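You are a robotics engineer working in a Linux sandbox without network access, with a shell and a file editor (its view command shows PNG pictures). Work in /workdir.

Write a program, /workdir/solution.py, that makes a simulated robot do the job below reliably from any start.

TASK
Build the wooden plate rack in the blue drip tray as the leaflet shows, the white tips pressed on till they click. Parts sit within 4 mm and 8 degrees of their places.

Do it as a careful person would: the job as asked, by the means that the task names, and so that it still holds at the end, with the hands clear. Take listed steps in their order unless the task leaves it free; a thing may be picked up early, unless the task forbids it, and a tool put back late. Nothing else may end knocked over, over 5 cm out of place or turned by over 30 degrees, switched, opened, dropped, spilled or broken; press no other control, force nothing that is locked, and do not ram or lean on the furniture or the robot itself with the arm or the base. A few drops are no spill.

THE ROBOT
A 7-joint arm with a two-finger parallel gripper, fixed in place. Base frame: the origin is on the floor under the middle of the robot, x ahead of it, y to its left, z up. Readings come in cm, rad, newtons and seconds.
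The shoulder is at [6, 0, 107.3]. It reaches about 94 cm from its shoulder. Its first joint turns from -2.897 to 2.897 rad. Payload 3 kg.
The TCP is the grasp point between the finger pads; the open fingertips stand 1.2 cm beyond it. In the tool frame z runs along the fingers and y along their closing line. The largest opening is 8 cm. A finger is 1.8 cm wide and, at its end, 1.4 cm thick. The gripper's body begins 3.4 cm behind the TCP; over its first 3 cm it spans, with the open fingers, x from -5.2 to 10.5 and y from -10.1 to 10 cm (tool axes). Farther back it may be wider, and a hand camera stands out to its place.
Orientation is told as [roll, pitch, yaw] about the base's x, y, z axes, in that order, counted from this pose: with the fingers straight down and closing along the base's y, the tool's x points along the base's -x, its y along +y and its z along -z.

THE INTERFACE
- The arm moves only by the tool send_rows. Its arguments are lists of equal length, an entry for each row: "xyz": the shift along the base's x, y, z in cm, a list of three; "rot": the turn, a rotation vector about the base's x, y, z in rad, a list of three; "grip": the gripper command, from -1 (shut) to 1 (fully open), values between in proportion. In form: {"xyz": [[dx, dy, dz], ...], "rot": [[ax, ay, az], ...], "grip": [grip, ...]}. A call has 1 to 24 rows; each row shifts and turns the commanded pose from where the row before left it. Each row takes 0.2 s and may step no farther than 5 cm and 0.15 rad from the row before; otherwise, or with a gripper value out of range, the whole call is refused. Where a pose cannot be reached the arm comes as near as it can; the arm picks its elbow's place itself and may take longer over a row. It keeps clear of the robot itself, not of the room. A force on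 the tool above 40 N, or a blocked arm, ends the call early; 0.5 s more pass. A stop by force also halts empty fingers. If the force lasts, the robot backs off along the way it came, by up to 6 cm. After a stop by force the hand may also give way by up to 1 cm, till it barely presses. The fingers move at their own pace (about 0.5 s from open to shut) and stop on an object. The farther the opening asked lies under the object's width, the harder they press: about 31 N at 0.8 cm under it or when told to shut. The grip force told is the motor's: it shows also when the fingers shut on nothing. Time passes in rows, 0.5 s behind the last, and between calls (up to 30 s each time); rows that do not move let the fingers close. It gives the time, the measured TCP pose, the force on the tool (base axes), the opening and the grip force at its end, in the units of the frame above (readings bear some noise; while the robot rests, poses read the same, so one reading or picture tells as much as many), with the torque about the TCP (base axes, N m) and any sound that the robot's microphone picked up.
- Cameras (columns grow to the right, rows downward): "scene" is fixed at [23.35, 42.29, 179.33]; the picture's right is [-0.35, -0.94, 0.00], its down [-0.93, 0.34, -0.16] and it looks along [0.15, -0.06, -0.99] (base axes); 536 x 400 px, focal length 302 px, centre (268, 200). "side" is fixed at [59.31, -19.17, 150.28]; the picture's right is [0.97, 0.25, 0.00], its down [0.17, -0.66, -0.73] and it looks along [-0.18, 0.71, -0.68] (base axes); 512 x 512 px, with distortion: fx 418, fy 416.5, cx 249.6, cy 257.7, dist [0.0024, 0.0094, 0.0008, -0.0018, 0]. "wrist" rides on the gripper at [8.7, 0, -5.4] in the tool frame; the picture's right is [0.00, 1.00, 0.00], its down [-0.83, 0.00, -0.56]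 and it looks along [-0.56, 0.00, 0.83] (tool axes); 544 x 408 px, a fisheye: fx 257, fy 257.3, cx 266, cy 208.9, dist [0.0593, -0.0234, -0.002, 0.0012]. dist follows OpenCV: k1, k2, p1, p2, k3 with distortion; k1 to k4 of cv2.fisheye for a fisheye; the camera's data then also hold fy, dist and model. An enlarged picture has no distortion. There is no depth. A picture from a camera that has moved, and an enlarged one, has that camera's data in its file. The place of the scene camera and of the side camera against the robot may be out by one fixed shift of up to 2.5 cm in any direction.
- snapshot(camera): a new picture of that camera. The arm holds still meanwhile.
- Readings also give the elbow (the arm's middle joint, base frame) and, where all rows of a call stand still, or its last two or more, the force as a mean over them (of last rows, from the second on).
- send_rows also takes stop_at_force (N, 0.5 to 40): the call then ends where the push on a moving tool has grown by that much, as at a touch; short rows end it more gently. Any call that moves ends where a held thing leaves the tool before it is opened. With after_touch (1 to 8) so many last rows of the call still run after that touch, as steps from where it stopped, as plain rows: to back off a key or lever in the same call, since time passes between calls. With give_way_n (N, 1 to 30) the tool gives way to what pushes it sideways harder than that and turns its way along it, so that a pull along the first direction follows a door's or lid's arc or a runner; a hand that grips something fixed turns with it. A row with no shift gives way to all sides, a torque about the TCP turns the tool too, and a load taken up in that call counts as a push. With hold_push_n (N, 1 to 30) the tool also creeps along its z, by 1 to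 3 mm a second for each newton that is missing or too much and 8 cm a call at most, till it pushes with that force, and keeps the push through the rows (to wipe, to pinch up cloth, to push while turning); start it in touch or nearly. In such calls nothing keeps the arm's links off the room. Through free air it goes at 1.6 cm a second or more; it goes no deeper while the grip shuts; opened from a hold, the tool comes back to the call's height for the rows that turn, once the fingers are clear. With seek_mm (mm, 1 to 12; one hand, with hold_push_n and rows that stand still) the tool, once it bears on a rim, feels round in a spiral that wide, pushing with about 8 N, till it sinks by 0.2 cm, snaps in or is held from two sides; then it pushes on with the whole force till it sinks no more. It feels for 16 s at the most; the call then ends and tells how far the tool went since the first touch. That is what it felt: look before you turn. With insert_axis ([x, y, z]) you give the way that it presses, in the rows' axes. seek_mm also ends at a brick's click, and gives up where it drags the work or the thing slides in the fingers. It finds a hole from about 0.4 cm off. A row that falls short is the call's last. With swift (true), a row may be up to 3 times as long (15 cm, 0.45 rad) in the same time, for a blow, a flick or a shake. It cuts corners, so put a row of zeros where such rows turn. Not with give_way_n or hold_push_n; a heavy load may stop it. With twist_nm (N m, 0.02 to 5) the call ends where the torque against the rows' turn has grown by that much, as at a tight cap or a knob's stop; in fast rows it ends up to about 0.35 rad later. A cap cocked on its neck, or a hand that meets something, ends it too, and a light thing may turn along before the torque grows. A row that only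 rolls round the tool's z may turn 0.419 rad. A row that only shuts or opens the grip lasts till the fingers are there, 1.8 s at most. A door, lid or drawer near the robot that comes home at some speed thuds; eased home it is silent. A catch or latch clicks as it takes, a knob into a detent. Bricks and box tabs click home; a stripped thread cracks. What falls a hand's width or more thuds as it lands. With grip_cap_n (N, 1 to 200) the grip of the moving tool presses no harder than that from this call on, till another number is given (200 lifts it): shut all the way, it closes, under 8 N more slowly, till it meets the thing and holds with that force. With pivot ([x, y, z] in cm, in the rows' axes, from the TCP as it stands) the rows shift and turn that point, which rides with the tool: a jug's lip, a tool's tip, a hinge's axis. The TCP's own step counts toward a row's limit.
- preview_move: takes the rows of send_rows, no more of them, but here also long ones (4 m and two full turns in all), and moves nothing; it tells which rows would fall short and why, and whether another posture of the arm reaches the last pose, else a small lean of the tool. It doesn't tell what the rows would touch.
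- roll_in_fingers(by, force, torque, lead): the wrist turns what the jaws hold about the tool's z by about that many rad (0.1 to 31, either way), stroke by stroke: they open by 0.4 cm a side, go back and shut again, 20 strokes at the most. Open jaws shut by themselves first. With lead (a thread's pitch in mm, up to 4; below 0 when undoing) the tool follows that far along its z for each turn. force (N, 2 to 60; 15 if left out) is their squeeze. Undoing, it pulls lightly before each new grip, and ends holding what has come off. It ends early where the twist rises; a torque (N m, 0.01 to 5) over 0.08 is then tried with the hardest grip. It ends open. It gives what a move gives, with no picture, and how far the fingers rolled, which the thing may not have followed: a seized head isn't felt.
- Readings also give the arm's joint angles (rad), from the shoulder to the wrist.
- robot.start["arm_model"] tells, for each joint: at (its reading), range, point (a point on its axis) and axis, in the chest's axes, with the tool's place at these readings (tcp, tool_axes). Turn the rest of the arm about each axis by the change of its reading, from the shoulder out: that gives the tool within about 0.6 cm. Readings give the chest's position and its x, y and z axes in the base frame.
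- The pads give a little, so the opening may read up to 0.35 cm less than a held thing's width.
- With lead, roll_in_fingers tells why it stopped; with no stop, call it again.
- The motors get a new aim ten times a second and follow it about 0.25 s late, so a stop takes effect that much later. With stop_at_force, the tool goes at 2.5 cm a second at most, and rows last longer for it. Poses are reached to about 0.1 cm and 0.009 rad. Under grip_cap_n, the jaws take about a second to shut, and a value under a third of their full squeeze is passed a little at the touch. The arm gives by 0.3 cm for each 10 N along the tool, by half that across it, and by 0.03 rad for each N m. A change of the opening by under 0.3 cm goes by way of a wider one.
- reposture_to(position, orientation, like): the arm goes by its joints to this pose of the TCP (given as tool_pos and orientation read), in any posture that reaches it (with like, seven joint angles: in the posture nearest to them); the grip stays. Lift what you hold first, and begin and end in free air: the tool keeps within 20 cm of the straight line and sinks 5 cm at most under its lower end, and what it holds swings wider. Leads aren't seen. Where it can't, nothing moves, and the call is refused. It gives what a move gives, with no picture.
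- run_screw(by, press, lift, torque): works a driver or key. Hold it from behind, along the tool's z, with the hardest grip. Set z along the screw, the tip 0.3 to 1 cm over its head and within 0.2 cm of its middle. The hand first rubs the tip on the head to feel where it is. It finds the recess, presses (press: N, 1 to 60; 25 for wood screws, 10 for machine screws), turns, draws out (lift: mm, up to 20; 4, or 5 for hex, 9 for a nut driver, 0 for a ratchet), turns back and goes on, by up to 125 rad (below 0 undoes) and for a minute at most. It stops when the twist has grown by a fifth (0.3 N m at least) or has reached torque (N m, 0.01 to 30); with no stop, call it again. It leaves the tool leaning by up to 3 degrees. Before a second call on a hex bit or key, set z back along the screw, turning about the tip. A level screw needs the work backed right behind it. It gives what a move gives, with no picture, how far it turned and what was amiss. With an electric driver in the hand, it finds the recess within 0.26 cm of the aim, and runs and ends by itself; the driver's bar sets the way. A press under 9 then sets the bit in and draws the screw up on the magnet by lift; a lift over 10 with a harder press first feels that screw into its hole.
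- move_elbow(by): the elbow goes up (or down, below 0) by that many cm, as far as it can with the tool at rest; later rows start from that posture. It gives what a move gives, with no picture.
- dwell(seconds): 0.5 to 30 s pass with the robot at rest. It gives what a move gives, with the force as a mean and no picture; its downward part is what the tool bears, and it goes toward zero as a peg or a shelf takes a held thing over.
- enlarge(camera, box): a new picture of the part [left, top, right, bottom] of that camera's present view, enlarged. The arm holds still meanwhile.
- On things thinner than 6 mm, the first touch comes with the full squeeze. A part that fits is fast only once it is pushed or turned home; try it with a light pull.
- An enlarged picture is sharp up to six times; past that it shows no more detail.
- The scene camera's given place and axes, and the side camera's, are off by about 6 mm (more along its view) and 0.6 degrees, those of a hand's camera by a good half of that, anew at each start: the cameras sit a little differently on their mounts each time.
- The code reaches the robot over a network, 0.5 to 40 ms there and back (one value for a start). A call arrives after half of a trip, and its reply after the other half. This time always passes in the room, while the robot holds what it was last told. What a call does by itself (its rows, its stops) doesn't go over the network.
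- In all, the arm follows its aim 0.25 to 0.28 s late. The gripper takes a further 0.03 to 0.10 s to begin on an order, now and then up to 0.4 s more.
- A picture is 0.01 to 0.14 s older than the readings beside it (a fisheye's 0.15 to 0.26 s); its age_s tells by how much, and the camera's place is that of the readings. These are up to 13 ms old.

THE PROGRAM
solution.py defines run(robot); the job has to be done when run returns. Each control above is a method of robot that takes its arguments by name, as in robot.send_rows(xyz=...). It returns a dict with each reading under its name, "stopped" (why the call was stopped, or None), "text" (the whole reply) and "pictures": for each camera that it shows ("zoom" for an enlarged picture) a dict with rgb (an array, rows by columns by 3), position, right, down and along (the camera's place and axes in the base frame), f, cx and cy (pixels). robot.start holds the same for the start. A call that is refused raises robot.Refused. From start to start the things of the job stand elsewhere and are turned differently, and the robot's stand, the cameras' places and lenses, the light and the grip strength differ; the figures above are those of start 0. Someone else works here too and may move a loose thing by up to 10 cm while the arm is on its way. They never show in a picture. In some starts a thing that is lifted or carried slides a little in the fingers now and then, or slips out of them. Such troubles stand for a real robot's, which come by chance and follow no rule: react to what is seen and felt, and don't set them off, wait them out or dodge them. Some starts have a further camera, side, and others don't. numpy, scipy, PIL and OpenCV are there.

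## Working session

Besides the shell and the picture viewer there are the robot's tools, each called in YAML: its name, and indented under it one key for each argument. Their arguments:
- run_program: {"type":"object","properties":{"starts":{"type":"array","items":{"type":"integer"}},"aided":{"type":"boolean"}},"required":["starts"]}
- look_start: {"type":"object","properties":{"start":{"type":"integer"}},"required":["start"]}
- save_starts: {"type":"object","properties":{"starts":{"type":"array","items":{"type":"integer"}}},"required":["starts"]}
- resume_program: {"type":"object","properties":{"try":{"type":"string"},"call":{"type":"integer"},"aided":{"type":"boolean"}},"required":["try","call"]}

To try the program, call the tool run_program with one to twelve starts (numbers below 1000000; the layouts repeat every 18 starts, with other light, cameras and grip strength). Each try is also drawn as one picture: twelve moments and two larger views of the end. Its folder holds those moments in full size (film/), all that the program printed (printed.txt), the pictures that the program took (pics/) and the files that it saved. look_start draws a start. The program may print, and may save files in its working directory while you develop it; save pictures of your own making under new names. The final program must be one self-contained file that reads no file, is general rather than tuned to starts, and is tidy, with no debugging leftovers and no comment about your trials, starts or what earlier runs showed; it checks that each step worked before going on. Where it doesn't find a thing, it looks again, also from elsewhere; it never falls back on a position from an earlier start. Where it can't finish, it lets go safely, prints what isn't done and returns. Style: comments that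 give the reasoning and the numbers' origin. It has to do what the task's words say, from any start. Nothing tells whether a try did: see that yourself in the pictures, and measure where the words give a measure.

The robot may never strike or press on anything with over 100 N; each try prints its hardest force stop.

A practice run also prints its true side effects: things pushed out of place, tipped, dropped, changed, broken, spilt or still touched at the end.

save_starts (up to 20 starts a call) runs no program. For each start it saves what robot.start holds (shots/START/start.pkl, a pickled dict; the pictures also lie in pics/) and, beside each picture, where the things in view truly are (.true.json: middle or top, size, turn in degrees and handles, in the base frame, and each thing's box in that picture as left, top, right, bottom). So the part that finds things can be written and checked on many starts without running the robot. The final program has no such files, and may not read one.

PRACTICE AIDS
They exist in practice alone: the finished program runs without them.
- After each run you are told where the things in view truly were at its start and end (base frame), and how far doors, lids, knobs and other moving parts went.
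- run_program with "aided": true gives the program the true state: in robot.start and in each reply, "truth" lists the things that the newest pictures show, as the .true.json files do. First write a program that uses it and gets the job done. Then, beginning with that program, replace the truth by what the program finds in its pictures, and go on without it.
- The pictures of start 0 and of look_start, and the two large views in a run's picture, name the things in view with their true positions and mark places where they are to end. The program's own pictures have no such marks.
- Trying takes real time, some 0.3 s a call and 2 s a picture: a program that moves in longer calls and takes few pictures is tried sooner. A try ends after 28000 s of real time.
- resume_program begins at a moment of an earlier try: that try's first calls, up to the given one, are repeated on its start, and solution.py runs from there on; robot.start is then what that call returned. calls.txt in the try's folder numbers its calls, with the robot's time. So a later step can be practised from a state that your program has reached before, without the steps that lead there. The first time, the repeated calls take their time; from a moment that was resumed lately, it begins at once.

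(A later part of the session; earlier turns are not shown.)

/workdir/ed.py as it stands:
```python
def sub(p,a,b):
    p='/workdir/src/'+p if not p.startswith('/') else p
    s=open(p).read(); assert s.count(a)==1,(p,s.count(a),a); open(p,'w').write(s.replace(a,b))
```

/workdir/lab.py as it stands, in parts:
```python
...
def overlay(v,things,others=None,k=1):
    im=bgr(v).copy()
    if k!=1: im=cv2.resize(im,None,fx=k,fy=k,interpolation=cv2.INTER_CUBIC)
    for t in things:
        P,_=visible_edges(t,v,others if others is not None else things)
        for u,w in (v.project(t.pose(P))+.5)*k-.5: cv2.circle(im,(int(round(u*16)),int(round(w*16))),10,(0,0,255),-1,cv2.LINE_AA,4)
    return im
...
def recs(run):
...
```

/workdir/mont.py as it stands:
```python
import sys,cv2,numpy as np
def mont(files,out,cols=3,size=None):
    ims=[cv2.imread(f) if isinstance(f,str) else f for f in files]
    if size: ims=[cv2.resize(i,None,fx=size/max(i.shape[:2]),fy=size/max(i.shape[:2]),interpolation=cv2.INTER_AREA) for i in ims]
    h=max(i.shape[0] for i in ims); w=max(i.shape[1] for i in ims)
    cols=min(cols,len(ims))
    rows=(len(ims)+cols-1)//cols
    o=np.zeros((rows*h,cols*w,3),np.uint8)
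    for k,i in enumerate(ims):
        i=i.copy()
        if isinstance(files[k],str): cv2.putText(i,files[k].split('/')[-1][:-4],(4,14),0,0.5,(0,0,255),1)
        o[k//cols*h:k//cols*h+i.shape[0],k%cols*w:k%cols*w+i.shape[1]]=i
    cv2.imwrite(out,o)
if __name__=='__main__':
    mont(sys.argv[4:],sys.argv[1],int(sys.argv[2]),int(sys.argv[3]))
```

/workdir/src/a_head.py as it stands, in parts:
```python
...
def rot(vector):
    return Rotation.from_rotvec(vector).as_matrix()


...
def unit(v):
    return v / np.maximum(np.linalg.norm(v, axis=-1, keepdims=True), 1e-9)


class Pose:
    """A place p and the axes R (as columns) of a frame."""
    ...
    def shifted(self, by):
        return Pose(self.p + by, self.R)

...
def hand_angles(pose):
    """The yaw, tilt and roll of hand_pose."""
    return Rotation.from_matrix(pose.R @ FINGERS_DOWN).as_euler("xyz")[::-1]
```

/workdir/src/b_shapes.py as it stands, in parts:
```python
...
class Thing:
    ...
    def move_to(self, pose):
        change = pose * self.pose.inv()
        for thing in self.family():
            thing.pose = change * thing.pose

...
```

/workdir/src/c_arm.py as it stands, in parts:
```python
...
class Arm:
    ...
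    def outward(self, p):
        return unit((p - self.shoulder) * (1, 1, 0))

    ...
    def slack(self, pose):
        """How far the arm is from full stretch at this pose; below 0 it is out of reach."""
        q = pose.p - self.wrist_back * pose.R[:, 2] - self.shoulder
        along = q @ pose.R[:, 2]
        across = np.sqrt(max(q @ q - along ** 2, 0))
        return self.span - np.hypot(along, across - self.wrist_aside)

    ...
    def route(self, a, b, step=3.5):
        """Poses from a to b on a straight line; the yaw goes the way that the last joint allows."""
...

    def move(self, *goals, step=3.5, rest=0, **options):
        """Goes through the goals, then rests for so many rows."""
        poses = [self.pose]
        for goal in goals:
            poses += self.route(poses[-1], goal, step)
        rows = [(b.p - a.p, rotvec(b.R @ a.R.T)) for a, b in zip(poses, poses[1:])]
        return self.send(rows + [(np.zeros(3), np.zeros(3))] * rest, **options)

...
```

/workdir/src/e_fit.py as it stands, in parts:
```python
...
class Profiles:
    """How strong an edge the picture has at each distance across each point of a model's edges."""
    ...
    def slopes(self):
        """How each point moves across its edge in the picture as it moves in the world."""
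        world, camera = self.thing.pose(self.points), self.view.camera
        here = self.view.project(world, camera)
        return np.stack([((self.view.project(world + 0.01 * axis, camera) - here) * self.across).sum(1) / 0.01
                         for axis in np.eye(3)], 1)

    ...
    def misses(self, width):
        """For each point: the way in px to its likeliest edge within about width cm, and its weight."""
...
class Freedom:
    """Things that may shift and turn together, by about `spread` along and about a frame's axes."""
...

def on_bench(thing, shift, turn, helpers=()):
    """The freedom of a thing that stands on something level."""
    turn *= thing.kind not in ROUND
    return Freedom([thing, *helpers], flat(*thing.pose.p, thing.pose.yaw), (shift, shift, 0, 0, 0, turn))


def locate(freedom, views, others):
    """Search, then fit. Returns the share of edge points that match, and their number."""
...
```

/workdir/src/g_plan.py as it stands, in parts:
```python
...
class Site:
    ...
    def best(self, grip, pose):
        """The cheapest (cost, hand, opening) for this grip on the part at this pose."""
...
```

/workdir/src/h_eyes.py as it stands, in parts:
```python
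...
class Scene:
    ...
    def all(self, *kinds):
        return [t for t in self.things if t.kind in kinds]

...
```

```bash
cd /workdir; for s in 6 8 15; do echo "=== $s"; ls runs/015_start$s | head -5; cut -c1-220 runs/015_start$s/notes.txt | head -75; done
```

```text
=== 6
calls.txt
film
film.png
notes.txt
o0002.jpg
  9    extra {'out of reach, approached as far as the arm can': 'row 9 (row 9: the arm is stretched; short by 0.2 cm and 0.105 rad)'}
 11    extra {'out of reach, approached as far as the arm can': 'row 1 (row 1: the arm is stretched; short by 0.3 cm and 0.052 rad)'}
 12    extra {'out of reach, approached as far as the arm can': 'row 1 (row 1: the arm is stretched; short by 0.4 cm and 0.105 rad)'}
 22 ===== left foot 50.50
 24 sight foot 0.48 223.00
 24 pick foot [0.000 -2.00 2.81] [1.57 -0.25 0.000] 3.80 9.35 0.14
 29 grip 1.89 43.70 (0.20 -0.70 0.70) [-0.001 0.025 0.054]
 31 host tray (0.11 311.00) [-0.000 0.000 0.000] [0.000 0.000 0.000]
 38 TROUBLE the tray is not to be seen
 39 spot foot (3.35 5.65 4.28 4.62)
 43 seat foot ((0.27 [0.11 0.043 0.026] 0.01) (0.24 [0.052 0.051 0.056] 0.01) (0.59 [0.79 0.006 0.47] 0.14)) 177.00
 45 mouth [-0.018 0.036 0.038] [-0.001 0.005 0.003] (-0.10 -0.20 -1.20)
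 46 down 4 [-0.006 0.040 -0.39] (0.50 0.40 -0.20) [0.004 0.002 -0.003]
 50 sight foot 0.76 223.00
 50 pick foot [0.000 -6.00 2.62] [1.57 0.000 0.000] 3.80 11.11 1.04
 55 grip 1.89 44.70 (0.70 -0.20 1.40) [-0.024 0.088 0.007]
 58 host tray (0.13 319.00) [-0.000 0.000 0.000] [0.000 0.000 -0.000]
 65 TROUBLE the tray is not to be seen
 66 spot foot (4.75 5.45 5.29 7.58)
 68    stopped: stopped in row 10: the held thing left the tool; the commanded pose is now the measured one 0.00 (66.34 46.07 92.22)
 68 SLIPPED foot [61.97 41.98 89.64] rque: [0.03, -0.02, -0.02]
width: 0.0
grasp_force: 34.2
joint angles: [0.25, 0.951, 0.653, 1.162, -0.555, 1.201, -3.005]
elbow: [33.34, 11.89, 120.55]
joints allow a turn about the tool's z of: [5.411, -0.698]
chest position: [0.0, -0.0, 107.3]
chest axes: [[1.0, 0.0, 0.0], [0.0, 1.0, 0.0], [0.0, 0.0, 1.0]]
stopped in row 10: the held thing left the tool; the commanded pose is now the measured one
=== 8
calls.txt
film
film.png
notes.txt
o0002.jpg
 25 ===== left foot 66.80
 27 sight foot 0.65 170.00
 27 pick foot [0.000 2.00 2.81] [1.57 -0.25 0.000] 3.80 11.66 0.04
 32 grip 1.96 24.50 (-0.70 -0.50 2.80) [-0.083 -0.045 -0.071]
 34 host tray (0.55 195.00) [-0.21 -0.19 0.000] [0.000 0.000 -0.002]
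 36 seat foot ((0.76 [0.029 -0.028 -0.028] 0.00) (0.70 [0.029 -0.028 -0.029] 0.00) (0.64 [0.031 -0.028 -0.030] 0.00)) 155.00
 36 host tray (0.46 142.00) [-0.066 0.054 0.000] [0.000 0.000 -0.001]
 37 mouth [-0.011 -0.015 -0.004] [-0.004 -0.005 -0.004] (-0.50 -0.20 -0.20)
 38 down 10 [0.088 0.11 0.58] (0.00 0.10 0.10) [-0.003 -0.006 -0.004]
 40 down 14 [-0.072 0.036 0.43] (0.30 -1.30 2.20) [-0.004 -0.003 -0.001]
 42 seat foot ((0.58 [0.038 -0.017 -0.057] 0.01) (0.67 [-0.018 -0.029 -0.13] -0.01) (0.61 [-0.024 -0.030 -0.13] -0.01)) 157.00
 42 host tray (0.49 136.00) [0.062 0.029 0.000] [0.000 0.000 -0.001]
 45 mouth [0.052 0.042 -0.004] [0.003 -0.004 0.001] (-0.10 -0.30 0.10)
 46 down 10 [0.074 -0.13 -0.029] (1.20 -0.10 1.20) [0.001 -0.002 0.002]
 49 after (0.45 171.00) [0.082 -0.085 0.089] [-0.001 0.005 0.001]
 49 ===== right foot 109.40
 51 sight foot 0.69 251.00
 51 pick foot [0.000 0.50 4.03] [2.75 -0.50 0.000] 2.60 1.85 0.87
 55 grip 0.69 24.10 (0.50 -0.20 -0.20) [0.011 0.051 -0.052]
 57 host tray (0.47 286.00) [0.16 0.13 0.000] [0.000 0.000 0.003]
 59 seat foot ((0.56 [0.001 -0.006 -0.019] 0.00) (0.50 [0.023 -0.001 -0.040] 0.00) (0.38 [-0.019 0.032 0.021] 0.01)) 212.00
 59 host tray (0.51 183.00) [0.11 -0.027 0.000] [0.000 0.000 0.003]
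 62 mouth [0.081 -0.007 -0.049] [0.003 -0.001 0.001] (0.80 0.20 -1.00)
 63 down 10 [-0.015 0.067 0.024] (-0.30 -1.60 0.90) [-0.000 0.000 -0.008]
 66 after (0.63 251.00) [-0.098 0.010 0.023] [-0.005 0.014 -0.006]
 66 ===== front rail 137.90
 68 sight rail 0.61 277.00
 68 pick rail [0.000 0.000 1.55] [0.000 0.000 0.000] 3.00 17.52 1.40
 73 grip 2.20 23.70 (0.00 -0.10 -0.40) [0.065 0.004 0.025]
 76 host foot (0.63 113.00) [-0.039 0.001 0.000] [-0.000 0.000 -0.000]
 76 host foot (0.58 101.00) [0.10 0.001 0.000] [0.000 -0.000 -0.002]
 78 seat rail ((0.76 [-0.082 -0.027 -0.045] -0.01) (0.71 [-0.081 -0.026 -0.043] -0.01) (0.64 [-0.091 -0.027 -0.056] -0.01)) 141.00
 78 host foot (0.65 56.00) [-0.018 0.008 0.000] [-0.000 0.000 -0.001]
 78 host foot (0.49 12.00) [0.036 0.002 0.000] [-0.000 0.000 0.001]
 80 mouth [0.046 0.030 -0.053] [0.001 -0.005 -0.001] (-0.10 -0.30 -0.50)
 81 down 10 [-0.031 0.054 0.044] (0.30 -0.30 1.20) [-0.004 -0.000 -0.001]
 84 after (0.53 267.00) [0.007 -0.006 0.034] [0.000 0.001 -0.001]
 84 ===== back rail 168.60
 84 shift (8.06 [-1.44 -7.07 0.000])
 87 sight ring 0.49 169.00
 87 pick ring [0.000 0.000 1.78] [0.000 0.000 0.000] 8.00 8.10 2.98
 92 grip 6.59 24.20 (0.10 0.50 0.30) [-0.018 0.029 -0.13]
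 93 slid [-1.46 -6.84 0.000] [-1.44 -7.07 0.000] (2.70 5.10 0.00)
 96 sight ring 0.26 169.00
104 TROUBLE the tray is not to be seen
105 shift (3.27 [0.000 0.000 0.000])
107 sight rail 0.67 275.00
107 pick rail [0.000 0.000 1.55] [0.000 0.000 0.000] 4.00 20.73 1.25
110 touch [-0.039 -0.17 -1.28] (0.20 -0.30 1.20)
111 touch [-0.016 -0.14 -1.29] (-0.30 -0.50 0.80)
111 TROUBLE the hand touched something on its way to the rail
112 shift (3.27 [0.000 0.000 0.000])
114 sight rail 0.66 275.00
114 pick rail [0.000 0.000 1.55] [0.000 0.000 0.000] 4.00 20.74 1.25
118 touch [-0.005 0.040 -1.28] (-0.60 -0.10 1.10)
119 touch [0.015 -0.010 -1.27] (-0.10 -0.70 2.90)
119 TROUBLE the hand touched something on its way to the rail
120 shift (3.27 [0.000 0.000 0.000])
122 sight rail 0.69 271.00
122 pick rail [0.000 0.000 1.55] [0.000 0.000 0.000] 4.00 20.72 1.25
124 touch [0.082 -0.008 -1.28] (-0.20 -0.10 0.40)
125 touch [0.059 -0.042 -1.27] (-0.10 -0.50 2.10)
125 TROUBLE the hand touched something on its way to the rail
Traceback (most recent call last):
  File "solution.py", line 1680, in bring
    self.pick(part, place.pose)
    ~~~~~~~~~^^^^^^^^^^^^^^^^^^
  File "solution.py", line 1345, in pick
    seat = self.grasp(part, goal)
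  File "solution.py", line 1332, in grasp
    raise Trouble(f"the hand touched something on its way to the {part.kind}")
<run_path>.Trouble: the hand touched something on its way to the rail
=== 15
calls.txt
film
film.png
notes.txt
o0002.jpg
 20 ===== left foot 52.10
 23 sight foot 0.68 254.00
 23 pick foot [0.000 0.50 3.75] [2.75 0.000 0.000] 2.60 17.17 0.80
 28 grip 0.69 32.10 (0.00 -0.10 0.50) [0.048 -0.061 -0.025]
 30 host tray (0.76 183.00) [0.21 0.13 0.000] [0.000 0.000 -0.002]
 32 seat foot ((0.74 [0.014 -0.023 0.057] -0.00) (0.67 [0.014 -0.021 0.058] -0.00) (0.36 [0.35 0.010 -0.14] 0.02)) 207.00
 32 host tray (0.70 81.00) [0.002 -0.001 0.000] [0.000 0.000 -0.001]
 35 mouth [0.058 0.033 -0.004] [-0.000 -0.000 0.005] (-0.30 -1.00 -1.40)
 36 down 10 [-0.018 0.11 -0.036] (0.00 -0.80 0.80) [-0.000 -0.000 0.005]
 39 after (0.63 254.00) [-0.008 0.083 0.042] [0.002 -0.011 -0.001]
 39 ===== right foot 84.30
 41 sight foot 0.72 199.00
 41 pick foot [0.000 4.00 2.72] [1.57 0.12 0.000] 3.80 9.48 0.24
 46 grip 1.96 32.40 (0.00 -0.10 -0.30) [0.039 0.037 -0.041]
 48 host tray (0.59 458.00) [0.009 -0.24 0.000] [0.000 0.000 0.002]
 50 seat foot ((0.79 [-0.001 -0.007 -0.012] -0.00) (0.73 [-0.000 -0.007 -0.014] -0.00) (0.66 [0.000 -0.008 -0.015] -0.00)) 118.00
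 50 host tray (0.62 170.00) [-0.052 -0.037 0.000] [0.000 0.000 -0.001]
 53 mouth [-0.024 0.004 0.045] [0.002 0.006 -0.006] (0.50 0.40 -1.00)
 54 down 10 [0.001 0.036 0.012] (-0.70 -2.00 0.20) [-0.001 0.002 0.002]
 57 after (0.54 199.00) [0.004 0.024 0.17] [-0.006 0.002 0.003]
 57 ===== front rail 111.90
 59 sight rail 0.74 266.00
 59 pick rail [0.000 0.000 1.55] [0.000 0.000 0.000] 4.00 31.39 1.45
 63 touch [-0.025 0.056 -1.67] (-1.30 -2.40 6.50)
 64 touch [-0.006 0.093 -1.67] (0.50 0.20 0.10)
 64 TROUBLE the hand touched something on its way to the rail
 67 sight rail 0.56 311.00
 69 sight rail 0.54 270.00
 69 pick rail [0.000 0.000 1.55] [0.000 0.000 0.000] 4.00 29.86 1.51
 75 grip 2.19 31.30 (-0.50 -1.00 1.50) [0.076 -0.017 -0.025]
 77 host foot (0.63 112.00) [0.040 0.013 0.000] [-0.000 0.000 0.001]
 77 host foot (0.67 142.00) [-0.010 -0.025 0.000] [0.000 0.000 0.002]
 79 seat rail ((0.81 [-0.024 -0.010 0.022] 0.00) (0.75 [-0.025 -0.010 0.022] 0.00) (0.69 [-0.025 -0.010 0.022] 0.00)) 147.00
 79 host foot (0.78 16.00) [0.026 -0.024 0.000] [-0.000 0.000 0.000]
 79 host foot (0.68 54.00) [0.016 0.004 -0.000] [-0.000 -0.000 -0.001]
 82 mouth [0.071 -0.048 0.051] [-0.001 -0.001 -0.005] (0.60 -0.30 -0.40)
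 83 down 10 [0.063 -0.000 -0.63] (-0.70 -0.30 1.20) [-0.001 -0.003 -0.000]
 86 after (0.31 264.00) [0.068 0.093 -0.23] [-0.001 -0.011 -0.001]
 86 TROUBLE the front rail does not show in its place
 87 shift (inf None)
 89 sight rail 0.29 260.00
 96 TROUBLE the tray is not to be seen
 97 shift (inf None)
 99 sight rail 0.29 262.00
106 TROUBLE the tray is not to be seen
Traceback (most recent call last):
  File "solution.py", line 1321, in grasp
    grip, hand = self.reach_for(part, goal)
                 ~~~~~~~~~~~~~~^^^^^^^^^^^^
  File "solution.py", line 1315, in reach_for
    self.look_for(part)
    ~~~~~~~~~~~~~^^^^^^
  File "solution.py", line 1360, in look_for
    raise Trouble(f"the {root.kind} is not to be seen")
<run_path>.Trouble: the tray is not to be seen
```

```bash
cd /workdir; cp -r src old/src2; cat > e1.py <<'EOF'
from ed import sub
# ---- arm: detours
sub('c_arm.py','''    def move(self, *goals, step=3.5''','''    def detour(self, start, end, is_clear):
        """Stops from start to end: straight, or nearer the shoulder if reach or is_clear demand it."""
        for inset in (0, 6, 12, 20):
            inner = [p.shifted(-inset * self.outward(p.p)) for p in (start, end) if inset]
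            stops = [start, *inner, end]
            way = [p for a, b in zip(stops, stops[1:]) for p in self.route(a, b)]
            if all(self.slack(p) > 0.3 and is_clear(p) for p in way[:-1]):
                break
        return stops

    def move(self, *goals, step=3.5''')
# ---- lengthwise scan
sub('e_fit.py','''def on_bench(thing, shift''','''def scan_along(thing, views, others):
    """Slides a bar along itself to where it matches best.

    Its long edges match at any such shift, and its holes at each pitch, so a fit can't do this.
    """
    start = thing.pose
    axis = start.R[:, thing.solids[0][1].argmax()]

    def score(shift):
        thing.pose = start.shifted(shift * axis)
        edges = [Profiles(thing, view, others, 0.4) for view in views]
        return sum((e.misses(0.15)[1] - 0.3).sum() for e in edges if len(e.points))

    shifts = np.arange(-10.4, 10.5, 0.2)
    scores = np.array([score(shift) - 4 * (abs(shift) > 0.3) for shift in shifts])
    thing.pose = start
    if abs(shifts[scores.argmax()]) > 0.3:
        thing.move_to(start.shifted(shifts[scores.argmax()] * axis))
    return shifts, scores


def on_bench(thing, shift''')
EOF
python3 e1.py; cat > t4.py <<'EOF'
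from lab import *
for run in ['015_start15','015_start10','015_start3','015_start8']:
    R=recs(run)
    for n,(v,K,h) in R.items():
        if n<22 or n>125 or v.picture.get('model')!='fisheye': continue
        for t in K:
            if t.kind in('rail','foot') and (t is h or (t.home is None and np.linalg.norm((t.pose.p-v.tool.p)[:2])<9)):
                t0=time.time(); old=t.pose
                sh,sc=scan_along(t,[v],K); t.move_to(old)
                far=np.abs(sh-sh[sc.argmax()])>1
                print(run,n,t.kind,'held' if t is h else '    ','best %.1f %.0f  at0 %.0f  next %.1f %.0f'%(sh[sc.argmax()],sc.max(),sc[52],sh[far][sc[far].argmax()],sc[far].max()),'%.1fs'%(time.time()-t0))
EOF
OMP_NUM_THREADS=1 python3 t4.py
```

```text
015_start15 23 foot      best -0.0 121  at0 121  next -1.2 41 0.9s
015_start15 30 foot held best -0.0 16  at0 16  next -6.8 10 0.9s
015_start15 32 foot held best -0.0 114  at0 114  next -1.2 36 0.9s
015_start15 41 foot      best -0.0 101  at0 101  next -6.8 49 0.8s
015_start15 48 foot held best -0.0 67  at0 67  next -7.0 36 1.1s
015_start15 50 foot held best -0.0 70  at0 70  next -7.0 37 1.0s
015_start15 59 rail      best -0.0 140  at0 140  next 4.4 72 1.1s
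015_start15 67 rail      best -0.0 106  at0 106  next 4.4 102 1.2s
015_start15 69 rail      best 4.4 87  at0 86  next -0.0 86 1.1s
015_start15 77 rail held best -0.0 79  at0 79  next 9.0 63 1.4s
015_start15 79 rail held best -0.0 87  at0 87  next 9.0 71 1.4s
015_start10 23 foot      best -0.0 135  at0 135  next 1.2 38 1.2s
015_start10 30 foot held best -0.0 111  at0 111  next 3.6 56 1.3s
015_start10 32 foot held best -0.0 103  at0 103  next 7.0 53 1.3s
015_start10 38 foot      best -0.0 127  at0 127  next -1.2 45 1.3s
015_start10 46 foot held best -0.0 22  at0 22  next -6.8 10 1.5s
015_start10 48 foot held best -0.0 120  at0 120  next 7.0 47 1.1s
015_start10 56 foot      best -0.0 130  at0 130  next -1.2 44 1.2s
015_start10 58 foot      best -0.0 89  at0 89  next 1.2 29 1.0s
015_start10 65 foot held best -0.0 65  at0 65  next 9.8 19 1.1s
015_start10 67 foot held best -0.0 92  at0 92  next -1.2 23 1.1s
015_start10 75 rail      best -0.0 139  at0 139  next 9.0 75 1.2s
015_start10 75 rail      best -0.0 163  at0 163  next -4.4 117 1.1s
015_start10 82 rail      best -0.0 128  at0 128  next -9.0 88 1.1s
015_start10 82 rail      best -0.0 150  at0 150  next -4.4 103 1.1s
015_start10 85 rail      best -0.0 147  at0 147  next 9.0 78 1.2s
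015_start10 85 rail      best -0.0 152  at0 152  next 9.0 81 1.2s
015_start10 93 rail held best -0.0 75  at0 75  next -4.6 71 1.5s
015_start10 95 rail held best -0.0 91  at0 91  next -9.0 72 1.5s
015_start10 115 rail      best -0.0 150  at0 150  next 9.0 77 1.1s
015_start10 122 rail held best -0.0 85  at0 85  next 4.4 67 1.4s
015_start10 124 rail held best -0.0 90  at0 90  next 9.0 67 1.4s
015_start3 22 foot      best -0.0 150  at0 150  next -1.2 50 1.1s
015_start3 28 foot held best -0.0 83  at0 83  next 7.0 39 1.2s
015_start3 30 foot held best -0.0 120  at0 120  next -1.2 52 1.2s
015_start3 37 foot      best -0.0 112  at0 112  next 7.2 38 1.1s
015_start3 43 foot held best 2.8 1  at0 -2  next 0.8 0 1.0s
015_start3 45 foot held best -0.2 -0  at0 -0  next -6.6 -1 1.0s
015_start3 51 foot held best -0.2 5  at0 0  next -7.8 0 1.0s
015_start3 57 foot held best -0.0 4  at0 4  next -7.8 -1 1.1s
015_start3 68 rail      best -0.0 144  at0 144  next -4.4 74 1.1s
015_start3 68 rail      best -0.0 100  at0 100  next -4.4 64 0.7s
015_start3 75 rail held best -4.6 40  at0 40  next -0.0 40 0.8s
015_start3 77 rail held best -0.0 78  at0 78  next -9.0 67 0.8s
015_start3 84 rail      best -0.0 142  at0 142  next -4.4 78 0.7s
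015_start3 92 rail held best -0.0 53  at0 53  next -9.0 43 1.1s
015_start3 94 rail held best -0.0 78  at0 78  next -9.0 68 1.2s
015_start8 27 foot      best -0.0 75  at0 75  next -7.0 40 0.9s
015_start8 34 foot      best -0.0 18  at0 18  next -7.2 11 0.6s
015_start8 34 foot held best -0.0 78  at0 78  next -7.0 39 0.9s
015_start8 36 foot      best -0.0 100  at0 100  next 7.0 42 0.8s
015_start8 36 foot held best -0.0 87  at0 87  next -7.0 42 0.9s
015_start8 42 foot      best -0.0 101  at0 101  next -7.0 38 1.1s
015_start8 42 foot held best -0.0 84  at0 84  next -7.0 41 1.4s
015_start8 49 foot      best -0.0 59  at0 59  next -1.2 24 1.1s
015_start8 51 foot      best -0.0 130  at0 130  next 7.0 38 1.2s
015_start8 57 foot held best 0.2 44  at0 39  next -1.0 17 1.4s
015_start8 59 foot held best -0.0 93  at0 93  next 3.0 54 1.4s
015_start8 68 rail      best -0.0 141  at0 141  next -4.6 63 1.2s
015_start8 68 rail      best -0.0 116  at0 116  next -4.4 67 1.1s
015_start8 76 rail held best -4.4 53  at0 48  next -0.0 48 1.3s
015_start8 78 rail held best -0.0 78  at0 78  next -9.0 64 1.2s
015_start8 107 rail      best -0.0 129  at0 129  next -4.4 71 0.9s
015_start8 114 rail      best -0.0 128  at0 128  next -9.0 68 1.1s
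015_start8 122 rail      best -0.0 133  at0 133  next -4.4 66 1.1s
```

```bash
cd /workdir; python3 mont.py /tmp/m.png 2 700 runs/015_start15/o0059.jpg runs/015_start15/o0067.jpg runs/015_start15/o0069.jpg runs/015_start3/o0045.jpg; sed -n 8,28p runs/015_start3/notes.txt | cut -c1-200
```

```text
 31 mouth [-0.010 0.014 0.034] [0.002 0.004 -0.005] (0.60 -0.60 -1.60)
 32 down 10 [-0.005 0.019 0.036] (-0.10 -1.40 0.50) [-0.002 -0.000 0.002]
 35 after (0.79 254.00) [0.044 -0.062 0.021] [-0.002 0.002 0.003]
 35 ===== right foot 77.20
 37 sight foot 0.67 254.00
 37 pick foot [0.000 0.50 3.75] [-1.96 0.000 0.000] 2.60 1.91 0.31
 41 grip 0.71 34.70 (-0.50 0.90 -0.20) [0.027 -0.031 0.042]
 43 host tray (0.44 439.00) [0.022 -0.31 0.000] [0.000 0.000 0.004]
 45 seat foot ((0.29 [0.11 0.016 0.13] 0.00) (0.26 [-0.061 0.021 0.82] -0.00) (0.19 [0.20 0.016 0.62] -0.01)) 136.00
 45 host tray (0.52 291.00) [0.060 -0.014 0.000] [0.000 0.000 -0.004]
 46 mouth [-0.019 0.042 -0.010] [-0.003 0.001 0.003] (0.30 0.30 -0.20)
 47 down 10 [0.040 -0.016 0.82] (0.20 0.30 0.70) [-0.001 0.002 0.003]
 49 down 14 [0.090 -0.056 0.81] (-0.50 -0.40 1.80) [-0.000 0.000 -0.005]
 51 seat foot ((0.26 [-0.17 0.018 0.004] -0.00) (0.28 [-0.068 0.024 0.83] -0.01) (0.19 [0.13 0.007 0.65] -0.02)) 129.00
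 51 host tray (0.47 295.00) [-0.006 0.001 0.000] [0.000 0.000 -0.001]
 52 mouth [0.046 0.023 0.040] [0.001 -0.001 0.005] (-0.30 -0.30 -0.30)
 53 down 10 [0.072 0.008 0.79] (-0.80 0.00 1.10) [0.001 -0.001 0.005]
 55 down 14 [0.11 -0.032 0.79] (-0.10 0.00 0.50) [0.002 -0.005 -0.003]
 57 seat foot ((0.24 [-0.005 0.001 -0.016] 0.00) (0.26 [-0.037 0.029 0.80] -0.00) (0.18 [0.13 0.007 0.65] -0.01)) 129.00
 57 host tray (0.51 309.00) [-0.30 0.041 0.000] [0.000 0.000 -0.001]
 59 mouth [-0.019 -0.013 0.050] [-0.005 0.002 0.002] (-0.90 0.10 0.30)
```

View /tmp/m.png

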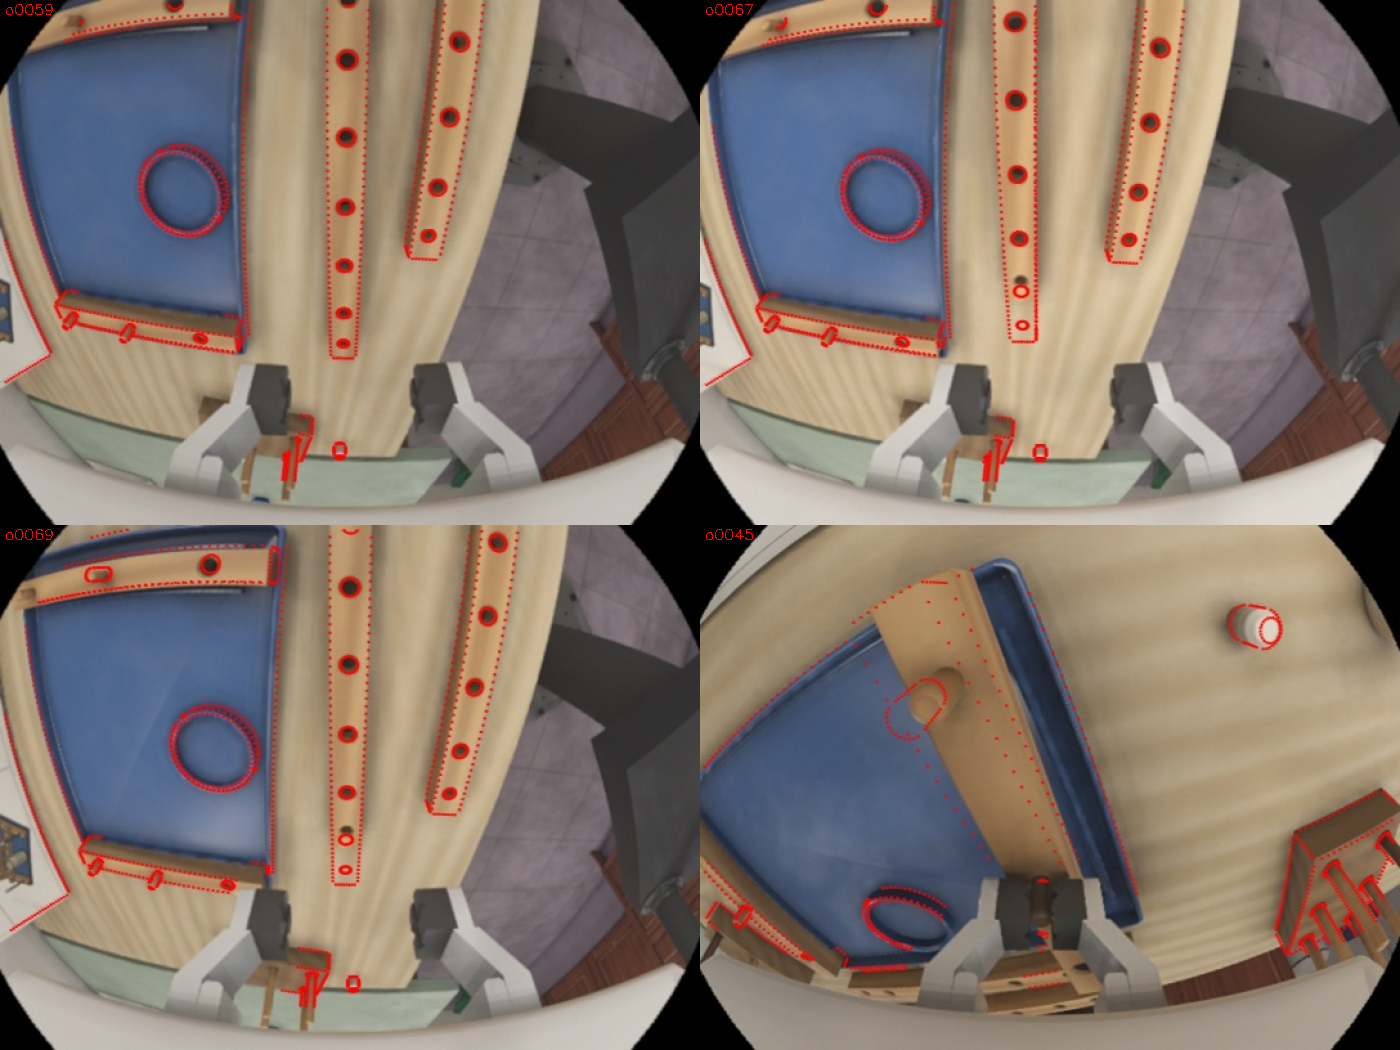

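```bash
cd /workdir; python3 - <<'EOF'
from ed import sub
sub('e_fit.py','''        edges = [Profiles(thing, view, others, 0.4) for view in views]
        return sum((e.misses(0.15)[1] - 0.3).sum() for e in edges if len(e.points))

    shifts = np.arange(-10.4, 10.5, 0.2)''','''        edges = [Profiles(thing, view, others, 0.4) for view in views]
        # Only what a shift moves across counts: holes, pins and ends.
        return sum((e.misses(0.2)[1] - 0.4) @ (np.abs(unit(e.slopes()) @ axis) > 0.3) for e in edges if len(e.points))

    shifts = np.arange(-10.5, 10.6, 0.125)''')
EOF
sed -i 's/sc\[52\]/sc[84]/; s/n>125/n>100/' t4.py; OMP_NUM_THREADS=1 python3 t4.py | grep -v 'foot'
```

```text
015_start15 59 rail      best 0.0 62  at0 62  next 4.5 29 1.9s
015_start15 67 rail      best 4.5 46  at0 24  next 0.0 24 2.1s
015_start15 69 rail      best 4.5 44  at0 23  next 0.0 23 1.8s
015_start15 77 rail held best 0.0 37  at0 37  next 4.5 33 1.7s
015_start15 79 rail held best 0.0 38  at0 38  next 4.5 34 1.7s
015_start10 75 rail      best 0.0 60  at0 60  next 4.5 32 1.2s
015_start10 75 rail      best 0.0 56  at0 56  next 4.5 26 1.2s
015_start10 82 rail      best 0.0 45  at0 45  next -4.5 18 1.2s
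015_start10 82 rail      best 0.0 56  at0 56  next 4.5 26 1.2s
015_start10 85 rail      best 0.0 65  at0 65  next -4.5 31 1.3s
015_start10 85 rail      best 0.0 53  at0 53  next 4.5 24 1.1s
015_start10 93 rail held best 0.0 32  at0 32  next -4.5 28 1.4s
015_start10 95 rail held best 0.0 39  at0 39  next -4.5 35 1.4s
015_start3 68 rail      best 0.0 65  at0 65  next -4.5 30 1.2s
015_start3 68 rail      best 0.0 49  at0 49  next 4.5 21 1.2s
015_start3 75 rail held best 0.0 24  at0 24  next -4.5 20 1.3s
015_start3 77 rail held best 0.0 37  at0 37  next -4.5 33 1.4s
015_start3 84 rail      best 0.0 60  at0 60  next -4.5 29 1.1s
015_start3 92 rail held best 0.0 30  at0 30  next -4.5 26 1.3s
015_start3 94 rail held best 0.0 37  at0 37  next -4.5 33 1.3s
015_start8 68 rail      best 0.0 61  at0 61  next -4.5 12 1.3s
015_start8 68 rail      best 0.0 47  at0 47  next -4.5 21 1.2s
015_start8 76 rail held best 0.1 24  at0 21  next -4.4 20 1.3s
015_start8 78 rail held best 0.0 35  at0 35  next -4.5 31 1.4s
```

```bash
cd /workdir; sed -n 28,36p runs/015_start3/notes.txt | cut -c1-200; cat > t5.py <<'EOF'
from lab import *
ims=[]
for run,ns in (('015_start3',(43,45,57)),('015_start6',(31,43,58))):
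  R=recs(run)
  for n in ns:
    v,K,h=R[n]; tool=v.tool; old=h.pose
    level = Pose(tool.p, tool.R @ rot((0, hand_angles(tool)[1], 0)).T)
    best=None
    for spread in ((0.08, 0.03, 0.08, 0.005, 0.01, 0.01),(0.08, 0.03, 0.6, 0.005, 0.01, 0.01),(0.5, 0.03, 0.7, 0.005, 0.12, 0.01),(0.2,0.03,0.6,0.005,0.04,0.1),(0.3,0.03,0.6,0.005,0.12,0.15)):
        h.pose=old; F=Freedom([h],level,spread); r=locate(F,[v],K); print(run,n,np.array(r),F.gone)
        if best is None or r[0]>best[0]: best=r[0],h.pose
    h.pose=best[1]; cv2.imwrite(f'/tmp/a{len(ims)}.png',overlay(v,K)); ims.append(f'/tmp/a{len(ims)}.png')
import os; os.system('python3 mont.py /tmp/m.png 3 544 '+' '.join(ims))
EOF
OMP_NUM_THREADS=1 python3 t5.py
```

```text
 59 mouth [-0.019 -0.013 0.050] [-0.005 0.002 0.002] (-0.90 0.10 0.30)
 60 down 10 [0.028 0.074 0.78] (0.00 0.00 0.00) [-0.003 0.001 -0.006]
 62 down 14 [0.11 -0.11 0.21] (1.80 -0.90 0.40) [-0.004 -0.005 -0.003]
 65 after (0.58 224.00) [0.11 0.054 0.034] [-0.002 -0.002 0.001]
 65 ===== front rail 129.60
 68 sight rail 0.75 273.00
 68 pick rail [0.000 0.000 1.55] [0.000 0.000 0.000] 4.00 27.25 -1.55
 73 grip 2.16 35.00 (-0.10 0.00 -0.90) [0.034 0.033 -0.048]
 75 host foot (0.67 130.00) [-0.032 0.089 -0.000] [0.000 0.000 0.005]
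015_start3 43 [  0.334 124.   ] [ 0.118  0.018  0.149 -0.001 -0.002  0.02 ]
015_start3 43 [  0.316 129.   ] [-0.031  0.028  0.83  -0.002 -0.002  0.019]
015_start3 43 [  0.352 125.   ] [ 0.918  0.015 -0.307 -0.    -0.142  0.006]
015_start3 43 [  0.742 126.   ] [ 0.042 -0.024  0.202  0.001  0.015  0.072]
015_start3 43 [  0.749 126.   ] [ 0.047 -0.024  0.203  0.001  0.015  0.072]
015_start3 45 [  0.244 123.   ] [ 0.094  0.019  0.034 -0.001 -0.002  0.016]
015_start3 45 [  0.314 129.   ] [-0.044  0.027  0.826 -0.001 -0.003  0.02 ]
015_start3 45 [  0.311 136.   ] [ 0.24   0.016  0.623 -0.001 -0.01   0.006]
015_start3 45 [  0.734 125.   ] [ 0.043 -0.024  0.198  0.     0.015  0.073]
015_start3 45 [  0.737 126.   ] [ 0.046 -0.022  0.201  0.     0.017  0.073]
015_start3 57 [  0.24 124.  ] [-0.006  0.004 -0.007 -0.     0.002  0.001]
015_start3 57 [  0.326 129.   ] [-0.029  0.033  0.803 -0.002 -0.002  0.024]
015_start3 57 [  0.304 130.   ] [ 0.18   0.008  0.651 -0.001 -0.015  0.008]
015_start3 57 [  0.769 125.   ] [ 0.041 -0.017  0.198 -0.001  0.001  0.069]
015_start3 57 [  0.77 125.  ] [ 0.041 -0.017  0.198 -0.001  0.001  0.069]
015_start6 31 [  0.261 157.   ] [-0.04  -0.001 -0.087 -0.    -0.005  0.006]
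015_start6 31 [  0.206 137.   ] [ 0.005 -0.031 -0.148  0.    -0.001 -0.006]
015_start6 31 [  0.339 147.   ] [-0.036 -0.013 -1.179  0.     0.108  0.004]
015_start6 31 [  0.272 169.   ] [ 0.152 -0.013  0.014 -0.    -0.053  0.086]
015_start6 31 [  0.318 158.   ] [ 0.14  -0.006 -0.719 -0.     0.247  0.159]
015_start6 43 [  0.708 178.   ] [-0.001  0.003  0.001  0.001 -0.001 -0.   ]
015_start6 43 [  0.708 178.   ] [-0.001  0.003  0.001  0.001 -0.001 -0.   ]
015_start6 43 [  0.707 178.   ] [-0.001  0.003  0.001  0.001 -0.001 -0.   ]
015_start6 43 [  0.712 178.   ] [-0.     0.002  0.001  0.001 -0.001 -0.   ]
015_start6 43 [  0.707 178.   ] [-0.001  0.003  0.001  0.001 -0.001 -0.   ]
015_start6 58 [ 0.197 73.   ] [-0.01  -0.01  -0.016 -0.     0.002  0.002]
015_start6 58 [ 0.283 72.   ] [ 0.001  0.01  -1.091 -0.     0.     0.002]
015_start6 58 [ 0.371 82.   ] [-0.727  0.021 -1.315 -0.     0.221  0.002]
015_start6 58 [ 0.326 81.   ] [-0.121  0.007 -1.161 -0.     0.004  0.009]
015_start6 58 [ 0.265 71.   ] [-0.15   0.003 -0.603 -0.    -0.159  0.092]
```

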